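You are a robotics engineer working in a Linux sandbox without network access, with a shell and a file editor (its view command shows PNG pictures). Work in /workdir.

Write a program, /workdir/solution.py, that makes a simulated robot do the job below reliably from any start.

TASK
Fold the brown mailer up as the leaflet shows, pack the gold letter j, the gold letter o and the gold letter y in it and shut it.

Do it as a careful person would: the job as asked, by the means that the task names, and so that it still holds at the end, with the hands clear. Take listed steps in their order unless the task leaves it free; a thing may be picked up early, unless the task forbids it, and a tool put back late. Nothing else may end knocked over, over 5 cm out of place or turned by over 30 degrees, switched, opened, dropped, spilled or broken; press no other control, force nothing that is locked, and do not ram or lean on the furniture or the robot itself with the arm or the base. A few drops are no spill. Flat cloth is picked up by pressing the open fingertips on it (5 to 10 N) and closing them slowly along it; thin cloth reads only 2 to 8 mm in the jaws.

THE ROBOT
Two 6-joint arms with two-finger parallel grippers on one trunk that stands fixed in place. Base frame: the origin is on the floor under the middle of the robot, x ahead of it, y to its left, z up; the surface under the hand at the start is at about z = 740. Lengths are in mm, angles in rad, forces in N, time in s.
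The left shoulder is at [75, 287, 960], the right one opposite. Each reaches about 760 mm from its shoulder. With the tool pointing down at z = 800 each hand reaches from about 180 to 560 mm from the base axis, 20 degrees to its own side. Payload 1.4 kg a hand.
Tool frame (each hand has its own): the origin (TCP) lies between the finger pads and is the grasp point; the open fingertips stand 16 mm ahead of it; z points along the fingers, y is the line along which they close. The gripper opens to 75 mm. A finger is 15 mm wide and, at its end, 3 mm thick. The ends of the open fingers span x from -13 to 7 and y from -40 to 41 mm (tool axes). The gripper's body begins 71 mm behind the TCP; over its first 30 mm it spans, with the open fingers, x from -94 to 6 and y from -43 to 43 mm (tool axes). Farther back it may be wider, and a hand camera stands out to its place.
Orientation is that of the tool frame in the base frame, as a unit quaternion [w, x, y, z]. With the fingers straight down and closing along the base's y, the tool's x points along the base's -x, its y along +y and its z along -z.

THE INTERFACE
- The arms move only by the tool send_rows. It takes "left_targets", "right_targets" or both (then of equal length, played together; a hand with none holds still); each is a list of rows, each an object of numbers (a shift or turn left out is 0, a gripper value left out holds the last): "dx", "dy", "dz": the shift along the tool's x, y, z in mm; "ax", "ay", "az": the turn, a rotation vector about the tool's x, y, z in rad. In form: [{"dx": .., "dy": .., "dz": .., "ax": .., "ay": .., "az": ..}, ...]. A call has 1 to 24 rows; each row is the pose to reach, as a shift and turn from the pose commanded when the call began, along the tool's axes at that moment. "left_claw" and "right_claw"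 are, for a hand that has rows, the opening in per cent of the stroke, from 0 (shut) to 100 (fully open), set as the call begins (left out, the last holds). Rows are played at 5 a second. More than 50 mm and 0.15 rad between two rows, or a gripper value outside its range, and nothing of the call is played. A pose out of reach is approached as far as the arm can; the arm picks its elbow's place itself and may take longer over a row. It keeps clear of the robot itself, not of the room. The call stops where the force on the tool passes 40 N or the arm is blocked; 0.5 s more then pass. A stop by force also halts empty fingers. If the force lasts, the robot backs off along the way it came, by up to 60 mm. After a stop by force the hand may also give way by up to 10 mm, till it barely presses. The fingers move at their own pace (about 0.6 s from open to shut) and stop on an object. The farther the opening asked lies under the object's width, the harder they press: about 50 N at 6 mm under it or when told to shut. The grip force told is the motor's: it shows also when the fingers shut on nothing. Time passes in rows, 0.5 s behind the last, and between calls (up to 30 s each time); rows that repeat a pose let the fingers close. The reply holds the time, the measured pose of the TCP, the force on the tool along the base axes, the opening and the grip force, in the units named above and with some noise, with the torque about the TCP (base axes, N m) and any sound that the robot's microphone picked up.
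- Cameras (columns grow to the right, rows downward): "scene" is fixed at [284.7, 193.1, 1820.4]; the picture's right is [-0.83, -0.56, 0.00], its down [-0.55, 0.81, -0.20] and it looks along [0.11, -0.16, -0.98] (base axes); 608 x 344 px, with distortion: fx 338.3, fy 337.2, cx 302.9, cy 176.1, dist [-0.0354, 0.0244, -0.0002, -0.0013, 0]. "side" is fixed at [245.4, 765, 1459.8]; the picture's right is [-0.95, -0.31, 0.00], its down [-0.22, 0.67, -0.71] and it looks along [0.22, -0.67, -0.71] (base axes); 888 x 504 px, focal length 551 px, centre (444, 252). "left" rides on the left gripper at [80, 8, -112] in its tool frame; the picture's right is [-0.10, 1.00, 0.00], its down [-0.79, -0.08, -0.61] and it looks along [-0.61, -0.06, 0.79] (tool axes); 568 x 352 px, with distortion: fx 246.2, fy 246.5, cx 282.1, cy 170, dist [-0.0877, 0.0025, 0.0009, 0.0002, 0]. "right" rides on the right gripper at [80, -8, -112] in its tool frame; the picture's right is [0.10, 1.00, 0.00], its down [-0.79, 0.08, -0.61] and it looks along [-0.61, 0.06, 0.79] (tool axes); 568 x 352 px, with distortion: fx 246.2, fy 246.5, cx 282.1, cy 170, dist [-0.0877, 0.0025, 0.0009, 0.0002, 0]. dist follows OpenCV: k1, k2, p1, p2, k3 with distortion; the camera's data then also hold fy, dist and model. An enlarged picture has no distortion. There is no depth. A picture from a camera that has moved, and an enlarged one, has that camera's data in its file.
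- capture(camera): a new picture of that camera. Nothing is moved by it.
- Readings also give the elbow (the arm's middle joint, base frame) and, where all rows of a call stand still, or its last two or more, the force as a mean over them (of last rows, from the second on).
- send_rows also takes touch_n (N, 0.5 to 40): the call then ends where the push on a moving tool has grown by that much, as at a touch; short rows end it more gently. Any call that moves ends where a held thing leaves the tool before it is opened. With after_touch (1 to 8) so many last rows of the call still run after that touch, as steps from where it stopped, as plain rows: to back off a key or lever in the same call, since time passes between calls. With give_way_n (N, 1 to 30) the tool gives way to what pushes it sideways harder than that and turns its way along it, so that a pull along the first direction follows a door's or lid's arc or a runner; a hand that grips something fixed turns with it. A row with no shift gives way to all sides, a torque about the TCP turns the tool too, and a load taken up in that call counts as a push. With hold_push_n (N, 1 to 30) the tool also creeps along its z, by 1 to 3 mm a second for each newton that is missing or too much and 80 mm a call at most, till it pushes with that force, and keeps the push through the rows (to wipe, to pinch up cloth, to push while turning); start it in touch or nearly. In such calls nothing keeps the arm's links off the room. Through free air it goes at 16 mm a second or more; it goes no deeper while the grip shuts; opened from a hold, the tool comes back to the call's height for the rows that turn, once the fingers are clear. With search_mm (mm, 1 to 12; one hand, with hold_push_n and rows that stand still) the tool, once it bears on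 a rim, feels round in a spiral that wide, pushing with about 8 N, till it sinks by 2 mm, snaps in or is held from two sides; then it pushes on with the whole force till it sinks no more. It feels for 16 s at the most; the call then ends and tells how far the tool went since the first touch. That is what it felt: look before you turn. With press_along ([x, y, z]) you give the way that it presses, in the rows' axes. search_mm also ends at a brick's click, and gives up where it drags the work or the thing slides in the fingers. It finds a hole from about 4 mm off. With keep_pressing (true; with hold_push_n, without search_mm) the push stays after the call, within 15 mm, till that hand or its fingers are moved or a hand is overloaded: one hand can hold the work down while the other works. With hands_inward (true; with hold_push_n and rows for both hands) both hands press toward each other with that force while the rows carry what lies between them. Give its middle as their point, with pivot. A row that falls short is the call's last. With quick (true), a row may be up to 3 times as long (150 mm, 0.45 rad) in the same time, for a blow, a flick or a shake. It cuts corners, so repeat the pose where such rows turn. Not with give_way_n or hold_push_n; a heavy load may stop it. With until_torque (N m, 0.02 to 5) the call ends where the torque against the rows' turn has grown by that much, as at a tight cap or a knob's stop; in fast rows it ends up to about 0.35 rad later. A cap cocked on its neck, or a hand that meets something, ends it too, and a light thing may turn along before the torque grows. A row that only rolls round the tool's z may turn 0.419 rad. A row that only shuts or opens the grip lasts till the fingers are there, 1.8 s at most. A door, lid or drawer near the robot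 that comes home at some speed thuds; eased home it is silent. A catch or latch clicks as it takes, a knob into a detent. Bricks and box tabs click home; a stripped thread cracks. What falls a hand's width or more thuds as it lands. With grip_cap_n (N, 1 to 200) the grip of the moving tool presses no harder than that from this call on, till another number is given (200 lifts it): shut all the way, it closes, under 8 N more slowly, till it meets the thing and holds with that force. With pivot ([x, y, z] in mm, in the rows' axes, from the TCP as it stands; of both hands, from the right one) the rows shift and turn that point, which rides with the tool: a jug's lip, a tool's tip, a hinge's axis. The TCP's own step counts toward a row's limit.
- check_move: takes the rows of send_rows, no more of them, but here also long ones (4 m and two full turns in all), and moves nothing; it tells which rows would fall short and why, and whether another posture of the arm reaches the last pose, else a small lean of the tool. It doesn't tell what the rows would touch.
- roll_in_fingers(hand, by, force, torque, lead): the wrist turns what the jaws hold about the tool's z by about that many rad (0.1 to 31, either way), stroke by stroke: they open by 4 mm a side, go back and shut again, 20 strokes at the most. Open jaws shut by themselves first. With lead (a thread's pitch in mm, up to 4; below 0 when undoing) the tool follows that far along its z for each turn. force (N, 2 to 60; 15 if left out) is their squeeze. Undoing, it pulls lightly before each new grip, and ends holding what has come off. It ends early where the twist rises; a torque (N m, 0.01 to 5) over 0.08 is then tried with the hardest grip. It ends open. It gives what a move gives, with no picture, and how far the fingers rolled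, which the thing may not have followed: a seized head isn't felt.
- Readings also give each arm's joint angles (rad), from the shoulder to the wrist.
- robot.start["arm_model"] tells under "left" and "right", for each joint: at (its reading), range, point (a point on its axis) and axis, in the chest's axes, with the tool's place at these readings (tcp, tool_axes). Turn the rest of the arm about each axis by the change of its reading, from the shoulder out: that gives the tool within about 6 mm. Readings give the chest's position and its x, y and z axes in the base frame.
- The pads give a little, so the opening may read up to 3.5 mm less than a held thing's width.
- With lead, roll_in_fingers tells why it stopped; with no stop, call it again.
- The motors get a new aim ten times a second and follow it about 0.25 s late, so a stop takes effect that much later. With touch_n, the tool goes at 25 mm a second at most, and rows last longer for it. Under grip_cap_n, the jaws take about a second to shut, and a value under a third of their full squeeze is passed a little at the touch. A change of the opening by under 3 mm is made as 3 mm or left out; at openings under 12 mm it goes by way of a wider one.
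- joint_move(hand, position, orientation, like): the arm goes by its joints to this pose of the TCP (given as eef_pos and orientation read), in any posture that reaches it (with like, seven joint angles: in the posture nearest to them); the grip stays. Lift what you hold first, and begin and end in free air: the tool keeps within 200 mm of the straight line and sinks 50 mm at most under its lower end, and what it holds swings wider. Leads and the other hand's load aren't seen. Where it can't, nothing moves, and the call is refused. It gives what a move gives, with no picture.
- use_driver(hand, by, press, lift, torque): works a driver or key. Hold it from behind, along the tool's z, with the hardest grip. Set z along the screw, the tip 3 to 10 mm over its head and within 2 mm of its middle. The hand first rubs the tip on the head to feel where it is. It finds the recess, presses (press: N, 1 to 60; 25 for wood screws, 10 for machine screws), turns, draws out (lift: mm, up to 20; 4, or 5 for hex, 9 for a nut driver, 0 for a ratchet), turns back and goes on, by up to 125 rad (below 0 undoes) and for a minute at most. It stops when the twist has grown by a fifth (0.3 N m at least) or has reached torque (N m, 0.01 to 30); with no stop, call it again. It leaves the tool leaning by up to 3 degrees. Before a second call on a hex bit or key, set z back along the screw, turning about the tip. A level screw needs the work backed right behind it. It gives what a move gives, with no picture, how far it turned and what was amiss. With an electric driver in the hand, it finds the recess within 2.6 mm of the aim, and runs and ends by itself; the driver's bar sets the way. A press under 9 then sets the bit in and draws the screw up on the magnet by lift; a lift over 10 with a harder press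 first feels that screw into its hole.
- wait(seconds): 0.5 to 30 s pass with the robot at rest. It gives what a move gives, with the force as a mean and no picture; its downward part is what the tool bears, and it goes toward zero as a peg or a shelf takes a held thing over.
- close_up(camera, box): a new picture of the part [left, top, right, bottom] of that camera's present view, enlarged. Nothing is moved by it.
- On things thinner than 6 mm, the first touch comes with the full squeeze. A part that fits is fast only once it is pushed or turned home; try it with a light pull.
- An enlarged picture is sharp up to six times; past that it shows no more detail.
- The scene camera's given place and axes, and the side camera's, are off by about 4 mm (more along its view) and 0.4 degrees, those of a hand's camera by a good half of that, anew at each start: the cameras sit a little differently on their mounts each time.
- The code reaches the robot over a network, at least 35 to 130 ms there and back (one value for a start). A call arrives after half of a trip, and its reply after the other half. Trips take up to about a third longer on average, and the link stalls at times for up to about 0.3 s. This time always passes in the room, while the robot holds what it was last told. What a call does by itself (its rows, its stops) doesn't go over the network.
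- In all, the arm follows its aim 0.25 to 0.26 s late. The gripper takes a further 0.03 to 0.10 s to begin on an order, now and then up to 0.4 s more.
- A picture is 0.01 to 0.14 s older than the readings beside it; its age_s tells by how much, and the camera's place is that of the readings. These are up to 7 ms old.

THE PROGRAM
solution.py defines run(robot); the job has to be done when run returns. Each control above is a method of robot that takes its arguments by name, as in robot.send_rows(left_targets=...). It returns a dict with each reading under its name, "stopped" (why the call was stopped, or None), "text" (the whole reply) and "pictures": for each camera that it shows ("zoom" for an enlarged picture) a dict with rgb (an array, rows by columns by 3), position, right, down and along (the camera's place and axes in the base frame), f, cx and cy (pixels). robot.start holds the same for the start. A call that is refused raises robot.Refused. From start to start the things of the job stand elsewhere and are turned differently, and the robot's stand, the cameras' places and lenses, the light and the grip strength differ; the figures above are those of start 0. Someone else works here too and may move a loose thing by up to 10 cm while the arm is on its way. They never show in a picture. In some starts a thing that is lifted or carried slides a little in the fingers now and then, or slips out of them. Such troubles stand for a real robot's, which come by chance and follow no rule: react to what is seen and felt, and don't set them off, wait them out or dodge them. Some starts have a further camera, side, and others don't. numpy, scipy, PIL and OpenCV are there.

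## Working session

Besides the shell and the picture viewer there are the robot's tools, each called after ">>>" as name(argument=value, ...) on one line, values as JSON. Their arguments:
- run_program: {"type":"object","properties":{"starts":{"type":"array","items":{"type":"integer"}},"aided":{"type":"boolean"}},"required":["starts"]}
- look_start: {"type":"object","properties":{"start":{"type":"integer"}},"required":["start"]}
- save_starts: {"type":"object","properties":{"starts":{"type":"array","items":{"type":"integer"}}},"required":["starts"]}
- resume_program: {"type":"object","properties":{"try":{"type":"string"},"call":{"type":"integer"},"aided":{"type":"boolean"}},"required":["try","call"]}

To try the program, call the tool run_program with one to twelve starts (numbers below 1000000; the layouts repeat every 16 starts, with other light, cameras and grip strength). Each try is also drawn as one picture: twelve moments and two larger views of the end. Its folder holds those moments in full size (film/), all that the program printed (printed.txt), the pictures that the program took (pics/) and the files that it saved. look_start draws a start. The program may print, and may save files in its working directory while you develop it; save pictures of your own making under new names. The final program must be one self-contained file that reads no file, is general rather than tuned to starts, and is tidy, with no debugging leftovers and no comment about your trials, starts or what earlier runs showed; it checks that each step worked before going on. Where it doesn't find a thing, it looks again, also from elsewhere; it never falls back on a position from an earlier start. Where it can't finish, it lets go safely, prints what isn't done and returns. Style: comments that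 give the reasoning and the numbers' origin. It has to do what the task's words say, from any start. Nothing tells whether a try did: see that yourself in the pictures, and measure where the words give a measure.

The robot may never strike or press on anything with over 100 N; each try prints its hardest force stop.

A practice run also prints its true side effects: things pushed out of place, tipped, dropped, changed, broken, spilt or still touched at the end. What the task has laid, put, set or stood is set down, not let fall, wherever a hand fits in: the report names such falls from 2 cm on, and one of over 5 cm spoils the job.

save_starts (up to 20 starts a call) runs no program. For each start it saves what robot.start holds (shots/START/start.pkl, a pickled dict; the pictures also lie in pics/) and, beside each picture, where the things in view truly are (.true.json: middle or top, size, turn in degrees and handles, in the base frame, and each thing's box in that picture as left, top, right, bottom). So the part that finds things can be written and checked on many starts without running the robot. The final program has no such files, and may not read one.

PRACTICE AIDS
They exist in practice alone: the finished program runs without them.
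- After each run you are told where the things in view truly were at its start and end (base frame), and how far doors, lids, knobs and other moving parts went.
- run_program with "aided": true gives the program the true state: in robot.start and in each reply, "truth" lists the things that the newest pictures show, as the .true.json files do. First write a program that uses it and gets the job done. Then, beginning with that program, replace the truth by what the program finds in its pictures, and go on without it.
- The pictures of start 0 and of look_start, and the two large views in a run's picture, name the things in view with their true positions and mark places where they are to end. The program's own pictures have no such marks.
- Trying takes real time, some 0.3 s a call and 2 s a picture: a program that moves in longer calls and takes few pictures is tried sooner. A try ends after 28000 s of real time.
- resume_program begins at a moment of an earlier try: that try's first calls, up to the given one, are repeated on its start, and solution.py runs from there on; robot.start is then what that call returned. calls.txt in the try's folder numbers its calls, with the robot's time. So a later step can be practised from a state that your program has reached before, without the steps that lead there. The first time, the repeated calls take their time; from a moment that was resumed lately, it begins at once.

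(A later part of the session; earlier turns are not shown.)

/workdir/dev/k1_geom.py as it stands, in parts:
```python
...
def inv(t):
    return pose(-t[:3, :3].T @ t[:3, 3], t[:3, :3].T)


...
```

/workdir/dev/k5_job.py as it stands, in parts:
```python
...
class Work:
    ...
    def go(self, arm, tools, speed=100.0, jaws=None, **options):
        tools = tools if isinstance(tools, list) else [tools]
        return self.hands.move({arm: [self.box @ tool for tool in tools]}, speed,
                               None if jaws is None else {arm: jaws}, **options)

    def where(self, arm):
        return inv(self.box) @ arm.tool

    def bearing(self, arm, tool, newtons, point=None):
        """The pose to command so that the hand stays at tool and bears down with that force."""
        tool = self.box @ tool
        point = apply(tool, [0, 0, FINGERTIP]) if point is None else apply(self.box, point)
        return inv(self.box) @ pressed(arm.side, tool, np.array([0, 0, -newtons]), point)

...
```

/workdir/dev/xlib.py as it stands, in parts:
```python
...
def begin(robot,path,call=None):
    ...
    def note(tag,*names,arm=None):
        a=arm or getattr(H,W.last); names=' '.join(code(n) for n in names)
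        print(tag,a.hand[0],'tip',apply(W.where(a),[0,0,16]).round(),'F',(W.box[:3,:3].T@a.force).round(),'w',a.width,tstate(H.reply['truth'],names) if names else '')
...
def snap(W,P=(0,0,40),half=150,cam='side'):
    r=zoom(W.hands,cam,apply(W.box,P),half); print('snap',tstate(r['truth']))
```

```bash
cd /workdir/dev; cat k5_job.py
```

```text
from k4_arm import *  # DEV

U, V = np.array([1.0, 0, 0]), np.array([0, 1.0, 0])


def up(tool, height):
    return shifted(tool, [0, 0, height])


def crease_turn(name, degrees):
    """The motion that turns a panel about its crease, with its parent lying flat."""
    _, point, axis, _ = PANELS[name]
    return hinge(np.array([*point, CARD / 2]), (*axis, 0), degrees * DEG)


class Work:
    """Motions of the hands, given in the mailer's frame."""

    def __init__(self, hands, box):
        self.hands, self.left, self.right = hands, hands.left, hands.right
        self.box = box
        self.angles = {}
        self.note = lambda *a, **k: None  # DEV

    def go(self, arm, tools, speed=100.0, jaws=None, **options):
        tools = tools if isinstance(tools, list) else [tools]
        return self.hands.move({arm: [self.box @ tool for tool in tools]}, speed,
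                               None if jaws is None else {arm: jaws}, **options)

    def where(self, arm):
        return inv(self.box) @ arm.tool

    def bearing(self, arm, tool, newtons, point=None):
        """The pose to command so that the hand stays at tool and bears down with that force."""
        tool = self.box @ tool
        point = apply(tool, [0, 0, FINGERTIP]) if point is None else apply(self.box, point)
        return inv(self.box) @ pressed(arm.side, tool, np.array([0, 0, -newtons]), point)

    def travel(self, arm, tool, jaws=None):
        self.hands.move({arm: self.hands.swing_path(arm, self.box @ tool)}, 220,
                        None if jaws is None else {arm: jaws}, grip_cap_n=200)

    def park(self, arm):
        self.travel(arm, inv(self.box) @ pose([170, 540 * arm.side, 1000], attitude(50 * arm.side)))

    def choose(self, arm, choices, plan, enough=0.15):
        """The first choice whose poses all leave the arm some room, or else the one that leaves most."""
        other = (self.right if arm is self.left else self.left).aim
        best = (-np.inf, None)
        for choice in choices:
            room = min(min(arm.margin(self.box @ tool), wrist_clearance(self.box @ tool, other) / 150)
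                       for tool in plan(choice))
            best = max(best, (room, choice), key=lambda entry: entry[0])
            if room > enough:
                break
        return best[1]

    def hold_down(self, arm, point, banks=(40, 25, 10)):
        def plan(choice):
            tool = tip_at(point, attitude(0, choice[0], -arm.side * choice[1]), x=5 * np.sign(choice[0]))
            return [up(tool, 70), up(tool, 8), self.bearing(arm, up(tool, 2), 12)]

        path = plan(self.choose(arm, [(lean, bank) for bank in banks for lean in (10, 22, 34, 0, -12)], plan))
        self.travel(arm, path[0], jaws=0)
        self.go(arm, path[1:])
        self.note("hold")  # DEV

    def lift_off(self, arm, height=90):
        self.go(arm, [up(self.where(arm), 4), up(self.where(arm), height)], 150)

    def straddle(self, name, u, length, turn=52):
        arm, side = self.left, name[1]
        crease = abs(PANELS[name][1][1])
        opening = min(length + 4, 75)
        foot = np.array([u, side * (crease + length - opening), CARD])

        def plan(lean):
            axes = attitude(0, lean, -side * np.degrees(CARD / opening))
            tool = tip_at([u, side * (crease + length), 0], axes, x=6 * np.sign(lean), y=side * opening / 2)
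            near = [shifted(tool, [0, side * out, z]) for out, z in ((12, 70), (12, 8), (12, -1), (-3, -1))]
            return near + [self.bearing(arm, crease_turn(name, a) @ tool, 20, foot) for a in np.linspace(0, turn, 6)]

        path = plan(self.choose(arm, (15, 22, 30, 38, 8, 0, -8), plan))
        self.travel(arm, path[0], jaws=opening)
        self.go(arm, path[1])
        self.go(arm, path[2:5], 40)
        self.go(arm, path[4], jaws=0, grip_cap_n=7.5, rest=1)
        self.note("grip")  # DEV
        self.go(arm, path[5:], 70)
        self.note("raised", name)  # DEV
        self.go(arm, path[-1], jaws=75, grip_cap_n=200, rest=1)
        self.go(arm, [up(self.where(arm), 8), up(self.where(arm), 30)])
        self.travel(arm, up(path[0], 15))
        self.angles[name] = 20
        self.note("free", name)  # DEV

    def fold_ear(self, arm, name):
        side = name[1]
        u = 88 if name[0] == "back ear" else -84

        def plan(choice):
            lean, bank, end_bank = choice

            def finger(angle, radius, below, up_finger=0):
                axes = attitude(0, lean, -side * np.interp(angle, (60, 130), (bank, end_bank)))
                point = apply(crease_turn(name, angle), [u, side * (EAR_V + radius), CARD / 2 - below])
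                return tip_at(point + up_finger * axes[:, 2], axes)

            scoop = [finger(a, EAR_END - EAR_V, 0, 12) for a in (18, 27, 36, 45, 55)]
            beside = shifted(scoop[0], [0, side * 18, 0])
            return ([up(beside, 70), beside] + scoop
                    + [finger(a, 45, 4.5) for a in (75, 100, 120, 140, 160, 172, 183, 160, 135, 110, 85, 70)]
                    + [up(finger(70, 52, 4.5), 50)])

        path = plan(self.choose(arm, [(lean, *banks) for banks in ((22, 0), (12, -10), (40, 40))
                                      for lean in (15, 25, 35, 5, -5)], plan))
        self.travel(arm, path[0], jaws=0)
        self.go(arm, path[1:7], 70)
        self.note("scooped", name)  # DEV
        self.go(arm, path[7:14], 80, rest=1)
        self.note("over", name)  # DEV
        self.go(arm, path[14:], 100)
        self.angles[name] = 89
        self.note("free", name)  # DEV

    def ear_grip(self, name, wall_angle, lean, reach=(44, 48)):
        """Tool pose with the jaws on a standing ear."""
        wall = PANELS[name][0]
        u = WALL_U + reach[0]
        point = apply(crease_turn(wall, wall_angle), [u if wall == "back" else -u, name[1] * EAR_V, reach[1]])
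        return pose(point, attitude(0, lean))

    def slide(self, arm, tool, goal):
        """Carry the mailer over the table, gripped at tool, until its frame is at goal."""
        start = self.box
        self.hands.move({arm: [between(start, goal, k) @ tool for k in np.linspace(0, 1, 6)[1:]]}, 70, rest=1)
        self.box = goal

    def pinch(self, arm, tool, above):
        self.travel(arm, above, jaws=34)
        self.go(arm, tool, 100)
        self.go(arm, tool, jaws=0, grip_cap_n=25, rest=1)
        self.note("pinch")  # DEV

    def let_go(self, arm, height=75):
        self.go(arm, self.where(arm), jaws=30, grip_cap_n=200)
        self.lift_off(arm, height)

    def raise_wall(self, wall, enough):
        """Pinch the wall's left ear and turn the hand with it about the crease.  The wrist has 50 to 60 degrees
        for that; each stroke leaves the wall higher, and the last one keeps hold of it."""
        arm, way = self.left, 1 if wall == "back" else -1
        for stroke in range(6):
            start = self.angles.get(wall, 0)

            def plan(choice):
                lean, turn = choice
                grip = self.ear_grip((wall + " ear", 1), start, lean, (54, 34))
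                above = pose(grip[:3, 3] + [0, 0, 50], attitude(0, lean + 8 * way))
                return [above] + [crease_turn(wall, a) @ grip for a in np.linspace(0, turn, 6)]

            def last_lean(angle):
                return np.interp(angle, (50, 90), (48, 56) if wall == "back" else (-44, -26))

            choices = [(last_lean(start + turn) - way * (turn + spare), turn)
                       for turn in np.arange(min(93 - start, 72), 20, -3) for spare in (0, 4, 8, 12)]
            lean, turn = self.choose(arm, choices, plan, 0.05)
            path = plan((lean, turn))
            self.pinch(arm, path[1], path[0])
            self.go(arm, path[2:], 60, rest=1)
            top = self.angles[wall] = start + turn
            self.note("wall %d+%d lean %d" % (start, turn, lean), "box", wall, "lid", (wall + " ear", 1))  # DEV
            if top >= enough:
                return
            rest = self.angles[wall] = 0.6 * (top - 15) - (7 if wall == "back" else 0)
            self.go(arm, [crease_turn(wall, a - start) @ path[1] for a in np.linspace(top, rest, 5)], 70)
            self.let_go(arm, 50)
        raise Unfinished(f"the {wall} wall could not be raised")

    def flap_point(self, side, angles, along, below):
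        """A point on the side flap's inner wall, at a distance along it from its crease."""
        place = panel_poses(dict(zip((("outer", side), ("rim", side), ("inner", side)), angles)))["inner", side]
        return apply(place, [0, side * (INNER_V + along), CARD / 2 - below])

    def raise_flap(self, arm, peak):
        side = arm.side
        rest = 0.6 * (peak - 15) - 2

        def plan(lean):
            def finger(angles, along, below, up_finger=0):
                axes = attitude(0, lean, -side * 42)
                return tip_at(self.flap_point(side, angles, along, below) + up_finger * axes[:, 2], axes)

            scoop = [finger(a, 70, 0, 14) for a in ((0, 0, 15), (3, 1, 20), (10, 4, 24), (20, 8, 28))]
            beside = shifted(scoop[0], [0, side * 28, 0])
            push = [finger((a, 5 + a / 8, 27 + a / 10), 48, 4.5) for a in np.linspace(35, peak, 4)]
            back = [finger(a, 48, 4.5) for a in ((peak - 20, 10, 28), (rest + 3, 4, 22), (rest - 8, 0, 18))]
            return [up(beside, 70), beside] + scoop + push + back + [shifted(back[-1], [0, side * 45, 20]),
                                                                     shifted(back[-1], [0, side * 45, 80])]

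        path = plan(self.choose(arm, (10, 20, 30, 0), plan))
        self.travel(arm, path[0], jaws=0)
        self.go(arm, path[1:6], 70)
        self.note("scooped", *[(n, side) for n in ("outer", "rim", "inner")])  # DEV
        self.go(arm, path[6:10], 90)
        self.note("flap up", "box", *[(n, side) for n in ("outer", "rim", "inner")])  # DEV
        self.go(arm, path[10:], 120)
        self.angles.update({("outer", side): rest, ("rim", side): 1, ("inner", side): 22})
        self.note("free", *[(n, side) for n in ("outer", "rim", "inner")])  # DEV

    def prop_walls(self):
        """The left hand raises each wall in turn; the right hand's fingers take it over, lying across its ear."""
        holder, helper = self.right, self.left
        axes = attitude(-90, -38)
        edge = np.array([-27, 0, -1])

        def finger(angle, tilt, newtons):
            spot = apply(crease_turn("front", angle), [-WALL_U - 70.9, -EAR_V, 27])
            tool = hinge(spot, V, -tilt * DEG) @ pose(spot - axes @ (edge + [0, -35.5, 0]), axes)
            return self.bearing(holder, tool, newtons, spot + [0 if tilt else 35, 0, 0])

        self.raise_wall("front", 74)
        angle = self.angles["front"]
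        self.travel(holder, up(finger(angle, 10, 0), 45), jaws=66)
        self.go(holder, [up(finger(angle, 10, 0), 10), finger(angle, 10, 7)], 50, rest=1)
        self.note("front held", "box", "front", ("front ear", -1))  # DEV
        self.let_go(helper, 50)
        self.go(holder, [finger(a, 10, 9) for a in np.linspace(angle, 92, 4)], 40, rest=1)
        self.angles["front"] = 90
        self.note("front up", "box", "front", ("front ear", -1))  # DEV
        self.raise_wall("back", 86)
        self.go(holder, finger(92, 0, 16), 30, rest=1)
        for _ in range(2):
            self.note("both held", "box", "front", "back", ("front ear", -1), ("back ear", -1))  # DEV
            here = self.where(holder)
            self.go(holder, self.bearing(holder, here, 16, apply(here, edge)), 30, rest=1)
        self.let_go(helper, 100)
        self.angles["back"] = 90
        self.go(helper, shifted(self.where(helper), [0, 110, 15]), 150)
        self.note("helper off", "box", "front", "back", "lid", ("front ear", 1), ("back ear", 1))  # DEV

    def roll_flap(self, arm):
        side = arm.side
        names = [(n, side) for n in ("outer", "rim", "inner")]

        def hand(angles, opening, bank):
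            share = np.interp(angles[0], (40, 85), (0, 1))
            axes = attitude(0, 8 + 27 * share, -side * bank)
            return tip_at(self.flap_point(side, angles, 48, 1.5) + 22 * share * U, axes, y=-side * (opening / 2 + 1.5))

        start = hand((30, 0, 15), 75, 25)
        self.travel(arm, up(start, 130), jaws=75)
        self.go(arm, [start] + [hand(a, 75, 25) for a in ((50, 5, 22), (70, 12, 30), (90, 15, 40), (90, 20, 55), (90, 22, 68))], 80)
        self.angles.update(dict(zip(names, (90, 22, 68))))
        self.note("rolled", "box", *names)  # DEV
        for inner, height in ((68, 58), (85, 54), (100, 48), (115, 43), (128, 38)):
            lead = self.flap_point(side, (90, 22, inner), 48, 1.5)
            span = np.array([SIDE_V + 2.5 - side * lead[1] - 1.5, lead[2] - height])
            opening, bank = np.hypot(*span), np.degrees(np.arctan2(span[1], span[0]))
            self.angles["inner", side] = inner
            self.go(arm, hand((90, 22, inner), opening, bank), 80, jaws=opening)
        self.note("folded", *names)  # DEV
        axes = attitude(0, 35)
        self.go(arm, tip_at([26, side * 90, 32], axes), jaws=0, grip_cap_n=8, rest=3)
        self.note("shut", "box", *names)  # DEV
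        for z, newtons in ((20, 8), (15, 12), (14, 18), (12, 24), (10, 30)):
            self.go(arm, self.bearing(arm, tip_at([26, side * 93, z], axes), newtons, [-15, side * 95, 80]), 30, rest=2)
            self.note(newtons, "box", *names)  # DEV
```

```bash
cd /workdir/dev; cat k3_vision.py xlib.py x10.py x11.py mk.sh dry.py clr.py build.py
```

```text
from k2_model import *  # DEV

# --------------------------------------------------------------------------
# Pictures.
# --------------------------------------------------------------------------


def camera_pose(picture):
    left, _, right = np.linalg.svd(np.array([picture["right"], picture["down"], picture["along"]], float).T)
    return pose(picture["position"], left @ right)


def pixels(picture, points):
    """Pixels of points that are given in the camera's own frame."""
    depth = np.maximum(points[..., 2], 1e-3)
    x, y = points[..., 0] / depth, points[..., 1] / depth
    if picture.get("dist") is not None:
        k1, k2, p1, p2, k3 = picture["dist"]
        r2 = np.minimum(x * x + y * y, 2.8)        # the lens model folds back far outside the picture
        k = 1 + k1 * r2 + k2 * r2 ** 2 + k3 * r2 ** 3
        x, y = x * k + 2 * p1 * x * y + p2 * (r2 + 2 * x * x), y * k + p1 * (r2 + 2 * y * y) + 2 * p2 * x * y
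    return np.stack([picture["cx"] + picture["f"] * x, picture["cy"] + picture.get("fy", picture["f"]) * y], -1)


def find_outline(picture, view, points, normals, reach):
    """Seek the step from brown card to grey table across the outline, within reach pixels."""
    rgb = picture["rgb"].astype(np.float32)
    height, width = rgb.shape[:2]
    seen = apply(view, points)
    at = pixels(picture, seen)
    along = pixels(picture, apply(view, points + np.cross(normals, [0, 0, 0.5]))) - at
    along /= np.linalg.norm(along, axis=1, keepdims=True) + 1e-9
    across = np.stack([along[:, 1], -along[:, 0]], 1)
    across *= np.sign((across * (pixels(picture, apply(view, points + normals * 0.5)) - at)).sum(1))[:, None]
    steps = np.arange(-reach - 4, reach + 4.01, 0.5)
    lines = at[:, None] + across[:, None] * steps[None, :, None]

    def profile(image):
        return np.mean([map_coordinates(image, np.moveaxis(lines + k * along[:, None], -1, 0)[::-1], order=1,
                                        mode="nearest") for k in (-1, 0, 1)], 0)

    brown, grey = profile(rgb[..., 0] - rgb[..., 2]), profile(rgb.mean(2))
    hue = brown / (grey + 8)                       # unlike brightness, this does not jump at shadows
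    drop = (hue[:, 2:-14] + hue[:, 4:-12] - hue[:, 12:-4] - hue[:, 14:-2]) / 2
    best = np.argmax(drop - 0.0005 * np.abs(steps[8:-8]), 1)
    rows, window = np.arange(len(points))[:, None], best[:, None] + np.arange(17)
    good = (seen[:, 2] > 30) & (at > 5).all(1) & (at < [width - 6, height - 6]).all(1)
    good &= drop[rows[:, 0], best] > 0.2
    good &= grey[rows, window][:, -1] > 0.55 * grey[rows, window][:, 0]     # else it is a dark finger's edge
    weight = np.maximum(-np.diff(brown[rows, window]), 0) ** 2
    offset = steps[best] + 0.5 * (weight * (np.arange(16) + 0.5)).sum(1) / (weight.sum(1) + 1e-9)
    return good, at + across * offset[:, None], across


def fit_flat_blank(picture, view, reaches):
    """Refine view (the blank's pose in the camera's frame).  Also gives its information matrix and support."""
    points, normals = outline_samples()
    for reach in reaches:
        good, found, across = find_outline(picture, view, points, normals, reach)

        def misfit(x):
            off = ((pixels(picture, apply(twist(x) @ view, points[good])) - found[good]) * across[good]).sum(1)
            return np.r_[off, x[:3] * 0.02, x[3:] * 3]

        fit = least_squares(misfit, np.zeros(6), loss="cauchy", f_scale=max(reach / 8, 0.4),
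                            x_scale=[1, 1, 1, 0.004, 0.004, 0.004])
        view = twist(fit.x) @ view
    return view, fit.jac.T @ fit.jac / 0.5 ** 2, int((np.abs(fit.fun[:-6]) < 0.7).sum())
from k5_job import *  # DEV
import pickle, time, os
np.set_printoptions(precision=1,suppress=True,linewidth=200)
SHORT={'front wall':'F','back wall':'B','lid':'Lid','tuck flap':'Tk','front ear':'fe','back ear':'be','outer wall':'o','wall top':'t','inner wall':'i','lid wing':'w'}
def tstate(truth,only=None):
    out=[]
    for t in truth or []:
        n=t['name'].replace('brown mailer ','')
        if 'now' in t:
            p=''
            if n.startswith('left '): p='L';n=n[5:]
            if n.startswith('right '): p='R';n=n[6:]
            out.append('%s%s=%.0f'%(p,SHORT[n],t['now']))
        elif n=='brown mailer': out.insert(0,'box%s y%.0f t%.0f'%([int(x) for x in t['centre']],t['yaw']+90,t['tilt']))
    if only: out=[o for o in out if o.split('=')[0].split('[')[0] in only.split()]
    return ' '.join(out[:1]+sorted(out[1:]))
def truth_box(truth):
    T={t['name']:t for t in truth}; c=np.array(T['brown mailer']['centre'])
    return pose([c[0],c[1],TABLE],rz((T['brown mailer']['yaw']+90)*DEG))
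def calibrate0(H,box):
    for arm,other in((H.left,H.right),(H.right,H.left)):
        s=arm.side
        H.jump(other,pose([200,-s*520,1000],DOWN))
        n=0
        for (hd,ln,bk,du,dv,dist) in [(-20,0,0,30,0,300),(-70,10,0,0,40,260),(20,-15,15,40,-40,280),(-45,25,-15,0,-40,260),(-30,-20,0,40,60,250),(-60,-10,20,40,-60,270),(0,15,-15,0,-80,260),(-40,0,0,0,-100,260),(-40,20,0,0,-60,300)]:
            R=attitude(hd*s,ln,bk*s); look=R@[-.35,0,.94]
            cam=apply(box,[du,-dv*s,0])-look*dist
            T=pose(cam-R@[80,0,-112],R)
            if arm.margin(T)<.1 or T[2,3]<830: continue
            H.jump(arm,T); H.take(H.robot.wait(seconds=.5)); p=H.picture(arm.hand)
            v0=inv(arm.camera(p))@box
            view,info,sup=fit_flat_blank(p,v0,(25,15,8,4,3))
            e=untwist(inv(arm.camera(p)@inv(arm.tool)@arm.tool)@box@inv(view))
            if sup>50: arm.add_sighting(p,box,view,info); n+=1
            print(arm.hand,sup,'innov',e[:3],np.degrees(e[3:]))
            if n>=6: break
        H.jump(arm,pose([200,s*520,1000],DOWN))
def save(H,name,**kw):
    r=H.robot; H.robot=None; rep=H.reply; H.reply=None
    pickle.dump((dict(L=H.left.__dict__,R=H.right.__dict__),kw),open(name+'.pkl','wb')); H.robot=r; H.reply=rep
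def load(robot,path):
    H=Hands.__new__(Hands); H.robot=robot; d,kw=pickle.load(open(path,'rb'))
    H.left=Arm.__new__(Arm); H.left.__dict__=d['L']; H.right=Arm.__new__(Arm); H.right.__dict__=d['R']; H.stopped=None
    return H,kw
def zoom(H,cam,P,half,start=None):
    c=CAMS[cam]; u=pixels(c,apply(inv(camera_pose(c)),P)); h,w=c['rgb'].shape[:2]
    hp=half*c['f']/np.linalg.norm(np.array(P)-c['position'])
    b=[max(u[0]-hp*w/h,0),max(u[1]-hp,0),min(u[0]+hp*w/h,w),min(u[1]+hp,h)]
    return H.robot.close_up(camera=cam,box=[float(x) for x in b])
CAMS={}
def _tipat(P,R,y=0.,x=0.):
    return pose(np.asarray(P,float)-R@[x,y,16],R)
def look(H,P=None,half=150,cams=('side',)):
    tr=[]
    for c in cams:
        r=zoom(H,c,P,half) if P is not None else H.robot.capture(camera=c)
        tr+=[t for t in r['truth'] if t['name'] not in [a['name'] for a in tr]]
    return tstate(tr)
def extra(r):
    known=('time_s','left_eef','left_ori','left_wrist','left_ft','left_wid','left_grasp','left_joint a','left_elbow','right_eef','right_ori','right_wrist','right_ft','right_wid','right_grasp','right_joint a','right_elbow','chest','left joints allow','right joints allow')
    return ' | '.join(l for l in r['text'].split('\n') if l and not l.startswith(known))
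def chk(H,arm,T):
    s=untwist(inv(arm.command)@arm.reading_for(T))
    r=H.robot.check_move(**{arm.hand+'_targets':[dict(zip(("dx", "dy", "dz", "ax", "ay", "az"), s.tolist()))]})
    return r['text']
LOG=[]
def log(H):
    for a in (H.left,H.right):
        LOG.append((a.side,a.command.copy(),a.read.copy(),a.force.copy(),np.array(H.reply[a.hand+'_ft_torque'])))
def dump(): pickle.dump(LOG,open('log.pkl','wb'))

CODE={'front':'F','back':'B','lid':'Lid','tuck':'Tk','front ear':'fe','back ear':'be','outer':'o','rim':'t','inner':'i','wing':'w'}
def code(n): return CODE[n] if isinstance(n,str) and n in CODE else n if isinstance(n,str) else ('L' if n[1]>0 else 'R')+CODE[n[0]]
def begin(robot,path,call=None):
    H,kw=load(robot,path); CAMS.update(kw['cams']); W=Work(H,kw['box']); W.angles=kw.get('angles',{})
    if getattr(robot,'dry',0) is True:
        robot.work=W
        if os.environ.get('CARD'): W.bearing=lambda arm,tool,*a,**k: tool
    W.calls=call or kw.get('calls',38)
    class Count:
        def __getattr__(s,n):
            f=getattr(robot,n)
            if not callable(f) or n=='Refused': return f
            def g(**k):
                W.calls+=1; r=f(**k)
                for h in('left','right'):
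                    if h+'_targets' in k: W.last=h
                if 'click' in r['text'].lower() or r['stopped'] or 'out of reach' in r['text']: print('  *',W.calls,extra(r)[:160])
                return r
            return g
    H.robot=Count()
    def note(tag,*names,arm=None):
        a=arm or getattr(H,W.last); names=' '.join(code(n) for n in names)
        print(tag,a.hand[0],'tip',apply(W.where(a),[0,0,16]).round(),'F',(W.box[:3,:3].T@a.force).round(),'w',a.width,tstate(H.reply['truth'],names) if names else '')
    W.note=note
    return W
def keep(W,name):
    save(W.hands,name,box=W.box,cams=CAMS,angles=W.angles,calls=W.calls); print('== kept',name,'call',W.calls)
def truebox(W):
    r=W.hands.robot.capture(camera='scene')
    if r['truth']:
        b=truth_box(r['truth']); print('box off',untwist(inv(W.box)@b)[[0,1,5]]*[1,1,57.3],tstate(r['truth'])); W.box=b
def snap(W,P=(0,0,40),half=150,cam='side'):
    r=zoom(W.hands,cam,apply(W.box,P),half); print('snap',tstate(r['truth']))
from xlib import *  # DEV
def run(robot):
    W=begin(robot,'/workdir/runs/024_start10/c.pkl'); L,R=W.left,W.right
    note=W.note; W.note=lambda t,*a,**k: note(t,*a,**k) if t not in('grip','hold','raised','scooped','pinch','free') else None
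    W.angles.update({('outer',1):0,('rim',1):0,('inner',1):16})
    W.stage='flapL'; W.hold_down(R,[-10,-20,3],(25,12)); W.raise_flap(L,92); W.lift_off(R)
    W.stage='flapR'; W.travel(R,tip_at([0,-250,120],attitude(0,20,42))); W.hold_down(L,[-10,20,3],(25,12)); W.raise_flap(R,52); W.lift_off(L); truebox(W)
    W.stage='slide'; g=W.ear_grip(('back ear',1),0,15); W.pinch(L,g,up(g,70)); W.slide(L,g,pose([380,190,TABLE],rz(22*DEG))); W.let_go(L)
    truebox(W); keep(W,'c')
    W.stage='prop'; W.prop_walls(); truebox(W); keep(W,'d')
    W.stage='roll'; W.roll_flap(L); keep(W,'e'); snap(W,half=130)
    W.go(L,up(W.where(L),-6),20,rest=2); W.note('down',"box",*[(n,1) for n in('outer','rim','inner')])
    W.let_go(L); W.note('off',"box",*[(n,1) for n in('outer','rim','inner')]); snap(W,half=130); keep(W,'f')
from xlib import *  # DEV
def run(robot):
    W=begin(robot,'/workdir/runs/026_start10/d.pkl'); L,R=W.left,W.right
    N=[(n,1) for n in('outer','rim','inner')]
    W.stage='roll'; W.roll_flap(L); keep(W,'e'); snap(W,(0,95,50),half=80)
    W.go(L,inv(W.box)@L.aim,jaws=0,grip_cap_n=40,rest=5); W.note('hard',"box",*N)
    W.let_go(L); W.note('off',"box",*N); snap(W,half=130); keep(W,'f')
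#!/bin/bash
# mk.sh xN.py [pkl]: build a dev solution (keeps DEV notes) and dry-run it
cd /workdir/dev; cat $(ls k[0-9]_*.py) xlib.py $1 | grep -v '^from [kx][0-9l].*# DEV$' > ../solution.py
python3 dry.py ${START:-10} ${2:-$(grep -o "/workdir/runs/[^']*pkl" $1 | head -1)}
"""Dry run of solution.py on a perfect kinematic robot: reach margins, hand-hand and hand-card clearance."""
import sys,pickle,runpy,os,traceback,builtins
sys.path.insert(0,'/workdir/dev')
from k4_arm import *
def hand_sdf(P,w):
    x,y,z=P.T; a=np.abs(y)-w/2
    th=np.maximum(3+(16-z)*.152,6.5+(-7-z)*.44)
    fin=np.max([-a,(a-th)*.92,z-16,x-7,((-6-x)*71+(z-16)*88)/113,-68-z,-94-x],0)
    box=lambda c,h: np.linalg.norm(np.maximum(np.abs(P-c)-h,0),axis=1)+np.minimum((np.abs(P-c)-h).max(1),0)
    mot=np.maximum(np.hypot(x+44,y)-32,np.abs(z+150)-70)
    return fin,np.min([box([-44,0,-76],[50,45,8]),mot,box([86,0,-120],[16,22,15]),box([30,0,-122],[50,12,7])],0)
def hand_pts(w):
    p=[]
    for s in(1,-1):
        for z in np.arange(16,-69,-7.):
            th=max(3+(16-z)*.152,6.5+(-7-z)*.44)
            for x in np.linspace(max(-6-(16-z)*88/71,-94),7,6): p+=[[x,s*w/2,z],[x,s*(w/2+th),z]]
    p+=[[x,y,z] for x in np.linspace(-94,6,6) for y in(-45,0,45) for z in(-68,-84)]
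    p+=[[-44+32*np.cos(a),32*np.sin(a),z] for a in np.arange(8)*.785 for z in np.arange(-90,-230,-20)]
    p+=[[x,y,z] for x in(20,45,70,102) for y in(-20,20) for z in(-105,-135)]
    return np.array(p)
def samples(c):
    c=np.array(c,np.float32); g=np.array([(u,v) for u in np.arange(c[:,0].min(),c[:,0].max(),4) for v in np.arange(c[:,1].min(),c[:,1].max(),4) if cv2.pointPolygonTest(c,(float(u),float(v)),False)>=0])
    e=np.concatenate([np.linspace(a,b,int(np.linalg.norm(b-a)/3)+2) for a,b in zip(c,np.roll(c,-1,0))])
    g=np.r_[g,e]; return np.c_[g,np.full(len(g),1.5)]
SAMP={n:samples(p[3]) for n,p in PANELS.items()}
class Refused(Exception): pass
WORST={}
class Fake:
    Refused=Refused; dry=True; work=None
    def __init__(s,start,reads):
        s.start=start; s.T=reads; s.n=0; s.w={'left':75,'right':75}
    def rep(s):
        s.n+=1
        r=dict(stopped=None,text='',truth=[],pictures={c:p for c,p in s.start['pictures'].items()},time_s=s.n); r['pictures']['zoom']=r['pictures']['scene']
        for h,T in s.T.items():
            r.update({h+'_eef_pos':T[:3,3].tolist(),h+'_orientation':to_quaternion(T[:3,:3]),h+'_wrist_force':[0,0,0],h+'_ft_torque':[0,0,0],h+'_width':s.w[h],h+'_grasp_force':0})
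        return r
    def flag(s,kind,val,info=''):
        fr=tuple(f.lineno for f in traceback.extract_stack() if f.filename.endswith('solution.py') and f.name not in('move','go','g','travel','run','<module>'))
        nm=[f.name for f in traceback.extract_stack() if f.filename.endswith('solution.py') and f.name not in('move','go','g')][-1]
        k=(getattr(s.work,'stage',''),nm,fr[-1:],kind)
        if k not in WORST or val<WORST[k][0]: WORST[k]=(val,s.n,info)
    def chk(s,h,T):
        side=1 if h=='left' else -1; oh='left' if h=='right' else 'right'
        q,m=inverse(side,T); b=beam_clearance(side,T); o=s.T[oh]; w=np.array([[-46,0,z] for z in(-160,-178,-195)])
        d=np.linalg.norm(apply(T,w)[:,None]-apply(o,w)[None],axis=2).min()-135
        if m<.07: s.flag(h[0]+' joint',m*100,q.round(2))
        if b<5: s.flag(h[0]+' beam',b)
        if d<10: s.flag(h[0]+' wrists',d)
        W=s.work
        if W is None: return
        A,B=(W.left,W.right) if side>0 else (W.right,W.left)
        Tt,Ot=true_tool(side,A.errors,T),true_tool(-side,B.errors,o)
        if np.linalg.norm(Tt[:3,3]-Ot[:3,3])<400:
            d=np.min(hand_sdf(apply(inv(Ot)@Tt,hand_pts(s.w[h])),s.w[oh]))
            if d<12: s.flag(h[0]+' hands',d)
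        P=apply(Tt,hand_pts(s.w[h])); low=P[hand_pts(s.w[h])[:,2]<-30][:,2].min()-TABLE
        if low<5 and apply(Tt,[0,0,16])[2]>TABLE-2.5: s.flag(h[0]+' table',low)
        if os.environ.get('CARD'):
            for n,M in panel_poses(W.angles).items():
                if n=='floor' or abs(M[2,2]-1)<1e-6 and abs(M[2,3])<1e-3: continue
                P=apply(inv(Tt)@W.box@M,SAMP[n]); f,bd=hand_sdf(P,s.w[h]); f=np.where(P[:,2]>-12,99,f)
                d=min(f.min(),bd.min())
                if d<1.5: s.flag(h[0]+' card '+str(n),d)
    def joint_move(s,hand,position,orientation):
        s.T[hand]=pose(position,from_quaternion(orientation)); s.chk(hand,s.T[hand]); return s.rep()
    def send_rows(s,**k):
        T0=dict(s.T); hs=[h for h in s.T if h+'_targets' in k]
        for h in hs:
            if h+'_claw' in k: s.w[h]=k[h+'_claw']*.75
        for i in range(len(k[hs[0]+'_targets'])):
            for h in hs:
                row=k[h+'_targets'][i]; s.T[h]=T0[h]@twist(np.array([row.get(a,0) for a in('dx','dy','dz','ax','ay','az')],float))
            for h in hs: s.chk(h,s.T[h])
        return s.rep()
    def __getattr__(s,n): return lambda **k:s.rep()
st=pickle.load(open(f'/workdir/shots/{sys.argv[1]}/start.pkl','rb'))
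d=pickle.load(open(sys.argv[2],'rb'))[0]
os.chdir('/tmp'); sys.stdout=open(os.devnull,'w')
F=Fake(st,{'left':d['L']['command'],'right':d['R']['command']})
runpy.run_path('/workdir/solution.py')['run'](F)
for k,v in WORST.items(): print('!!',k[0],k[1],*k[2],k[3],'%.0f'%v[0],'call',v[1],v[2],file=sys.stderr)
print('dry ok, calls',F.n,file=sys.stderr)
from k5_job import *
def hand_sdf(P,w):
    x,y,z=P.T; a=np.abs(y)-w/2
    th=np.maximum(3+(16-z)*.152,6.5+(-7-z)*.44)
    fin=np.max([-a,(a-th)*.92,z-16,x-7,((-6-x)*71+(z-16)*88)/113,-68-z,-94-x],0)
    box=lambda c,h: np.linalg.norm(np.maximum(np.abs(P-c)-h,0),axis=1)+np.minimum((np.abs(P-c)-h).max(1),0)
    mot=np.maximum(np.hypot(x+44,y)-32,np.abs(z+150)-70)
    return fin,np.min([box([-44,0,-76],[50,45,8]),mot,box([86,0,-120],[16,22,15]),box([30,0,-122],[50,12,7])],0)
def hand_pts(w):
    p=[]
    for s in(1,-1):
        for z in np.arange(16,-69,-7.):
            th=max(3+(16-z)*.152,6.5+(-7-z)*.44)
            for x in np.linspace(max(-6-(16-z)*88/71,-94),7,6): p+=[[x,s*w/2,z],[x,s*(w/2+th),z]]
    p+=[[x,y,z] for x in np.linspace(-94,6,6) for y in(-45,0,45) for z in(-68,-84)]
    p+=[[-44+32*np.cos(a),32*np.sin(a),z] for a in np.arange(8)*.785 for z in np.arange(-90,-230,-20)]
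    p+=[[x,y,z] for x in(20,45,70,102) for y in(-20,20) for z in(-105,-135)]
    return np.array(p)
def samples(c):
    c=np.array(c,np.float32); g=np.array([(u,v) for u in np.arange(c[:,0].min(),c[:,0].max(),4) for v in np.arange(c[:,1].min(),c[:,1].max(),4) if cv2.pointPolygonTest(c,(float(u),float(v)),False)>=0])
    e=np.concatenate([np.linspace(a,b,int(np.linalg.norm(b-a)/3)+2) for a,b in zip(c,np.roll(c,-1,0))])
    g=np.r_[g,e]; return np.c_[g,np.full(len(g),1.5)]
SAMP={n:samples(p[3]) for n,p in PANELS.items()}

def clear(T,w,ang,skip=(),detail=False):
    """T in box frame"""
    best=(apply(T,hand_pts(w))[hand_pts(w)[:,2]<-20][:,2].min(),'table')
    for n,M in panel_poses(ang).items():
        if n in skip: continue
        P=apply(inv(T)@M,SAMP[n]); f,bd=hand_sdf(P,w); f=np.where(P[:,2]>-4,99,f)
        best=min(best,(min(f.min(),bd.min()),str(n)))
    return best if detail else best[0]
def m(side,T): return min(inverse(side,T)[1],beam_clearance(side,T)/150)
EARS={(n,s):90 for n in('front ear','back ear') for s in(1,-1)}
import sys,re
out=[]
for f in sys.argv[1:]:
    out.append(''.join(l for l in open('/workdir/dev/'+f) if not l.rstrip().endswith('# DEV')))
open('/workdir/solution.py','w').write('\n'.join(out))
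```

```bash
cd /workdir; ls runs/026_start10 runs/026_start10/pics runs/026_start10/film; cat runs/026_start10/printed.txt | tail -40; tail -30 runs/026_start10/calls.txt
```

```text
runs/026_start10:
c.pkl
calls.txt
d.pkl
e.pkl
f.pkl
film
film.png
pics
printed.txt
solution.py

runs/026_start10/film:
00_241s.png
01_258s.png
02_275s.png
03_308s.png
04_323s.png
05_341s.png
06_358s.png
07_368s.png
08_389s.png
09_432s.png
10_450s.png
11_470s.png

runs/026_start10/pics:
197_scene.json
197_scene.png
214_scene.json
214_scene.png
221_scene.json
221_scene.png
265_scene.json
265_scene.png
275_zoom.json
275_zoom.png
279_zoom.json
279_zoom.png
flap up l tip [ -2.  58. 113.] F [0. 1. 1.] w 0.0 box[381, 194, 741] y0 t0 Li=27 Lo=101 Lt=6
flap up r tip [  -1. -152.  113.] F [-1. -2. -0.] w 0.0 box[381, 194, 741] y0 t0 Ri=37 Ro=47 Rt=11
box off [-1.  0.  0.] box[380, 194, 742] y0 t0 B=0 F=0 Lbe=89 Lfe=89 Li=19 Lo=46 Lt=1 Rfe=90 Ri=19 Ro=18 Rt=1
box off [-0.8 -7.2 -1. ] box[382, 183, 742] y21 t0 B=-0 Lbe=88 Li=19 Lid=0 Lo=44 Lt=1 Lw=1 Rfe=90 Ri=18 Ro=16 Rt=1
== kept c call 179
wall 0+51 lean 7 l tip [-84.  94.  58.] F [-1.  1.  3.] w 2.2 box[384, 183, 741] y21 t0 F=49 Lfe=90
wall 21+50 lean 16 l tip [-58.  93.  57.] F [-0. -0.  3.] w 2.2 box[384, 182, 741] y21 t0 F=70 Lfe=90
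wall 34+46 lean 16 l tip [-48.  94.  51.] F [-0. -0.  2.] w 2.2 box[384, 182, 742] y21 t0 F=79 Lfe=90
front held r tip [-17. -67.  82.] F [ 1. -1.  6.] w 65.9 box[384, 182, 741] y21 t0 F=79 Rfe=92
front up r tip [ -7. -65.  79.] F [-1. -1.  8.] w 65.9 box[384, 182, 741] y21 t0 F=87 Rfe=96
wall 0+72 lean -19 l tip [57. 98. 52.] F [ 0. -0.  1.] w 2.2 box[379, 183, 744] y23 t3 B=69 Lbe=88
wall 27+65 lean -9 l tip [36. 96. 45.] F [1. 0. 1.] w 2.2 box[377, 182, 742] y23 t0 B=92 Lbe=88
both held r tip [ -3. -66.  70.] F [-3. -2. 14.] w 65.9 box[377, 182, 741] y24 t0 B=92 Rbe=90 Rfe=92
both held r tip [ -3. -66.  70.] F [ 2. -1. 15.] w 65.9 box[377, 182, 741] y24 t0 B=92 Rbe=90 Rfe=92
helper off l tip [ 27. 210. 157.] F [ 1. -1.  1.] w 30.3 box[377, 182, 741] y24 t0 B=92 F=90 Lid=-2
box off [-5.   0.9  3. ] box[377, 182, 741] y24 t0 B=92 F=90 Li=19 Lid=-2 Lt=1 Lw=1 Rbe=90 Rfe=92 Ro=16 Rt=1 Rw=-1
== kept d call 220
rolled l tip [ 1. 81. 70.] F [0. 1. 3.] w 74.7 box[377, 182, 741] y24 t0 Li=69 Lo=90 Lt=22
45 l tip [ 0. 74. 73.] F [1. 2. 2.] w 59.9 Lt=19 Li=72 Lo=90
52 l tip [ 1. 74. 65.] F [-2.  0.  2.] w 57.0 Lt=20 Li=84 Lo=90
60 l tip [ 2. 77. 56.] F [0. 1. 2.] w 48.1 Li=102 Lo=90 Lt=19
67 l tip [ 1. 79. 48.] F [0. 1. 1.] w 43.3 Li=116 Lo=90 Lt=17
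74 l tip [ 2. 83. 40.] F [0. 1. 2.] w 33.7 Li=131 Lo=90 Lt=17
80 l tip [ 2. 87. 38.] F [-1.  1.  5.] w 24.1 Li=136 Lo=90 Lt=22
shut l tip [ 3. 90. 36.] F [-1.  1.  6.] w 18.9 box[377, 182, 741] y24 t0 Li=131 Lo=90 Lt=34
== kept e call 229
snap box[377, 182, 741] y24 t0 B=91 F=90 Lbe=90 Lfe=90 Li=131 Lo=90 Lt=34 Rbe=90 Rfe=92 Ro=16 Rw=-1
down l tip [ 3. 91. 35.] F [-1.  2.  4.] w 15.9 box[377, 182, 741] y24 t0 Li=128 Lo=90 Lt=41
off l tip [ -5.  91. 108.] F [-0.  1. -1.] w 30.0 box[376, 183, 749] y24 t4 Li=79 Lo=66 Lt=18
snap box[376, 183, 748] y24 t4 B=91 Lbe=89 Lfe=90 Li=79 Lo=66 Lt=18 Lw=-2 Rbe=97 Rfe=98 Ro=16 Rw=-1
== kept f call 234
205 422.0 s send_rows
206 426.8 s send_rows
207 429.9 s send_rows
208 430.7 s send_rows
209 431.9 s send_rows
210 432.9 s send_rows
211 434.1 s send_rows
212 436.4 s send_rows
213 441.2 s send_rows
214 443.6 s send_rows
215 444.5 s send_rows
216 445.5 s send_rows
217 446.8 s send_rows
218 448.3 s send_rows
219 449.7 s send_rows
220 449.7 s capture
221 452.3 s send_rows
222 457.7 s send_rows
223 459.0 s send_rows
224 459.9 s send_rows
225 460.9 s send_rows
226 462.2 s send_rows
227 463.4 s send_rows
228 464.7 s send_rows
229 465.9 s send_rows
230 465.9 s close_up
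231 467.3 s send_rows
232 468.5 s send_rows
233 469.9 s send_rows
234 469.9 s close_up
```

View /workdir/runs/026_start10/pics/275_zoom.png

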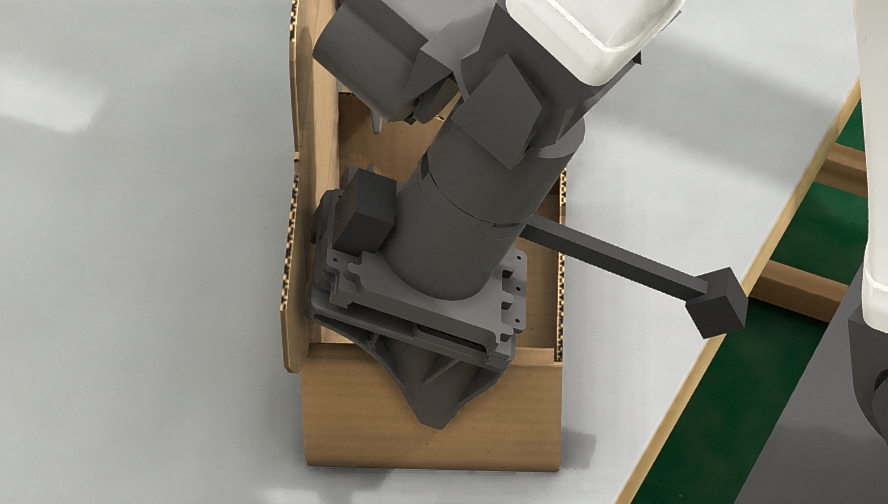

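View /workdir/start0/pics/000_side.png

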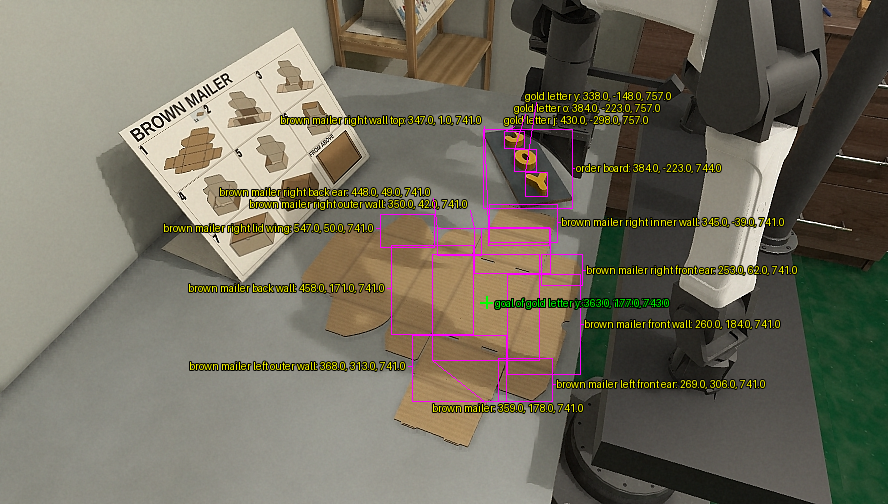

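```bash
cd /workdir/dev; cat > x12.py <<'EOF'
from xlib import *  # DEV
def run(robot):
    W=begin(robot,'/workdir/runs/026_start10/e.pkl'); L,R=W.left,W.right
    N=[(n,1) for n in('outer','rim','inner')]
    T=inv(W.box)@L.aim
    for cap in (25,35,200):
        W.go(L,T,jaws=0,grip_cap_n=cap,rest=5); W.note('cap%d'%cap,"box",*N); print(W.hands.reply['left_grasp_force'])
    for n in (8,15,22):
        W.go(L,W.bearing(L,T,n),20,rest=3); W.note('down%d'%n,"box",*N)
    snap(W,(0,95,50),half=80)
    W.go(L,W.where(L),20,jaws=30,grip_cap_n=200,rest=3); W.note('open',"box",*N)
    snap(W,(0,95,50),half=80)
EOF
./mk.sh x12.py
```

```text
!!  run l beam -6 call 7 
dry ok, calls 9
```

>>> resume_program(try="runs/026_start10", call=229, aided=true)

```text
start 10: the program ran to its end; ended at 478 s after 9 calls; force stops 0; side effects: joy box left inner is still touched; joy box right front ear is still touched; joy box right back ear is still touched; picture: runs/027_start10/film.png
truly, at the start (base frame, mm): brown mailer middle [358.0, 60.0, 741.0], turned -82.0 degrees; gold letter j middle [638.0, -323.0, 757.0], turned -109.0 degrees; brown mailer inside top [362.0, 60.0, 743.0], turned -82.0 degrees; gold letter o middle [554.0, -295.0, 757.0], turned -109.0 degrees; gold letter y middle [471.0, -267.0, 757.0], turned -109.0 degrees; brown mailer front wall middle [260.0, 46.0, 741.0], turned to 0.0 degrees (shut 90.0, open 0.0); brown mailer right front ear middle [278.0, -75.0, 741.0], turned to 0.0 degrees (shut 90.0, open 0.0); brown mailer right outer wall middle [376.0, -75.0, 741.0], turned to 0.0 degrees (shut 90.0, open 0.0); brown mailer left front ear middle [245.0, 168.0, 741.0], turned to -0.0 degrees (shut 90.0, open 0.0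); brown mailer right wall top middle [382.0, -116.0, 741.0], turned to 0.0 degrees (shut 90.0, open 0.0); brown mailer left outer wall middle [340.0, 194.0, 741.0], turned to 0.0 degrees (shut 90.0, open 0.0); brown mailer back wall middle [456.0, 73.0, 741.0], turned to -0.0 degrees (shut 90.0, open 0.0); brown mailer right back ear middle [471.0, -49.0, 741.0], turned to 0.0 degrees (shut 90.0, open 0.0); brown mailer right inner wall middle [387.0, -156.0, 741.0], turned to 0.0 degrees (shut 90.0, open 0.0); brown mailer left wall top middle [335.0, 235.0, 741.0], turned to 0.0 degrees (shut 90.0, open 0.0); brown mailer left back ear middle [439.0, 194.0, 741.0], turned to 0.0 degrees (shut 90.0, open 0.0)
truly, at the end (base frame, mm): brown mailer middle [377.0, 182.0, 741.0], turned -66.0 degrees; gold letter j middle [638.0, -323.0, 757.0], turned -109.0 degrees; brown mailer inside top [381.0, 184.0, 743.0], turned -66.0 degrees; gold letter o middle [554.0, -295.0, 757.0], turned -109.0 degrees; gold letter y middle [471.0, -267.0, 757.0], turned -109.0 degrees; brown mailer left front ear middle [308.0, 256.0, 778.0], turned to 90.1 degrees (shut 90.0, open 0.0); brown mailer left outer wall middle [338.0, 272.0, 779.0], turned to 90.4 degrees (shut 90.0, open 0.0); brown mailer left inner wall middle [341.0, 264.0, 784.0], turned to 122.7 degrees (shut 90.0, open 0.0); brown mailer left wall top middle [339.0, 269.0, 819.0], turned to 53.1 degrees (shut 90.0, open 0.0); brown mailer right back ear middle [445.0, 109.0, 777.0], turned to 90.5 degrees (shut 90.0, open 0.0); brown mailer right front ear middle [384.0, 83.0, 778.0], turned to 91.9 degrees (shut 90.0, open 0.0); brown mailer left back ear middle [369.0, 282.0, 777.0], turned to 90.1 degrees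 (shut 90.0, open 0.0); brown mailer right lid wing middle [479.0, 101.0, 876.0], turned to -1.3 degrees (shut 90.0, open 0.0); brown mailer right outer wall middle [431.0, 59.0, 752.0], turned to 15.6 degrees (shut 90.0, open 0.0); brown mailer back wall middle [433.0, 206.0, 779.0], turned to 91.1 degrees (shut 90.0, open 0.0); brown mailer front wall middle [321.0, 157.0, 779.0], turned to 90.1 degrees (shut 90.0, open 0.0)
truly, parts that move: brown mailer front wall turns from 90 (shut) to 0 (open) degrees: 0 at the start, 0 to 92.2 on the way, 90.1 at the end; brown mailer right front ear turns from 90 (shut) to 0 (open) degrees: 0 at the start, 0 to 97.3 on the way, 91.9 at the end; brown mailer right outer wall turns from 90 (shut) to 0 (open) degrees: 0 at the start, 0 to 46.9 on the way, 15.6 at the end; brown mailer left front ear turns from 90 (shut) to 0 (open) degrees: -0 at the start, -0 to 90.2 on the way, 90.1 at the end; brown mailer right wall top turns from 90 (shut) to 0 (open) degrees: 0 at the start, -0.6 to 11 on the way, 0.8 at the end; brown mailer left outer wall turns from 90 (shut) to 0 (open) degrees: 0 at the start, 0 to 101.1 on the way, 90.4 at the end; brown mailer back wall turns from 90 (shut) to 0 (open) degrees: -0 at the start, -0.3 to 91.6 on the way, 91.1 at the end; brown mailer right back ear turns from 90 (shut) to 0 (open) degrees: 0 at the start, 0 to 90.6 on the way, 90.5 at the end
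cap25 l tip [ 2. 94. 34.] F [1. 0. 5.] w 9.6 box[377, 182, 741] y24 t0 Li=125 Lo=90 Lt=53
21.1
cap35 l tip [ 2. 95. 34.] F [0. 0. 1.] w 8.1 box[377, 182, 741] y24 t0 Li=122 Lo=90 Lt=57
35.0
cap200 l tip [ 2. 95. 34.] F [-0. -1.  4.] w 8.1 box[377, 182, 741] y24 t0 Li=122 Lo=90 Lt=58
60.2
down8 l tip [ 1. 95. 33.] F [ 1. -2. 12.] w 8.1 box[377, 182, 741] y24 t0 Li=122 Lo=90 Lt=58
  * 234 left hand out of reach, approached as far as the arm can: row 6 (row 6: the arm would meet the robot's body; short by 4.0 mm and 0.017 rad)
down15 l tip [ 1. 95. 33.] F [-0. -0. 17.] w 8.1 box[377, 182, 741] y24 t0 Li=122 Lo=90 Lt=58
  * 235 left hand out of reach, approached as far as the arm can: row 1 (row 1: the arm would meet the robot's body; short by 4.0 mm and 0.017 rad)
down22 l tip [ 1. 95. 33.] F [ 0.  1. 17.] w 8.1 box[377, 182, 741] y24 t0 Li=121 Lo=90 Lt=58
snap box[377, 182, 741] y24 t0 B=91 F=90 Lbe=90 Lfe=90 Li=121 Lo=90 Lt=58 Rbe=90 Rfe=92 Ro=16 Rw=-1
open l tip [-23. 101.  15.] F [ 1. -1.  1.] w 30.3 box[377, 182, 741] y24 t0 Li=123 Lo=90 Lt=53
snap box[377, 182, 741] y24 t0 B=91 F=90 Lbe=90 Lfe=90 Li=123 Lo=90 Lt=53 Rbe=90 Rfe=92 Ro=16 Rw=-1
```

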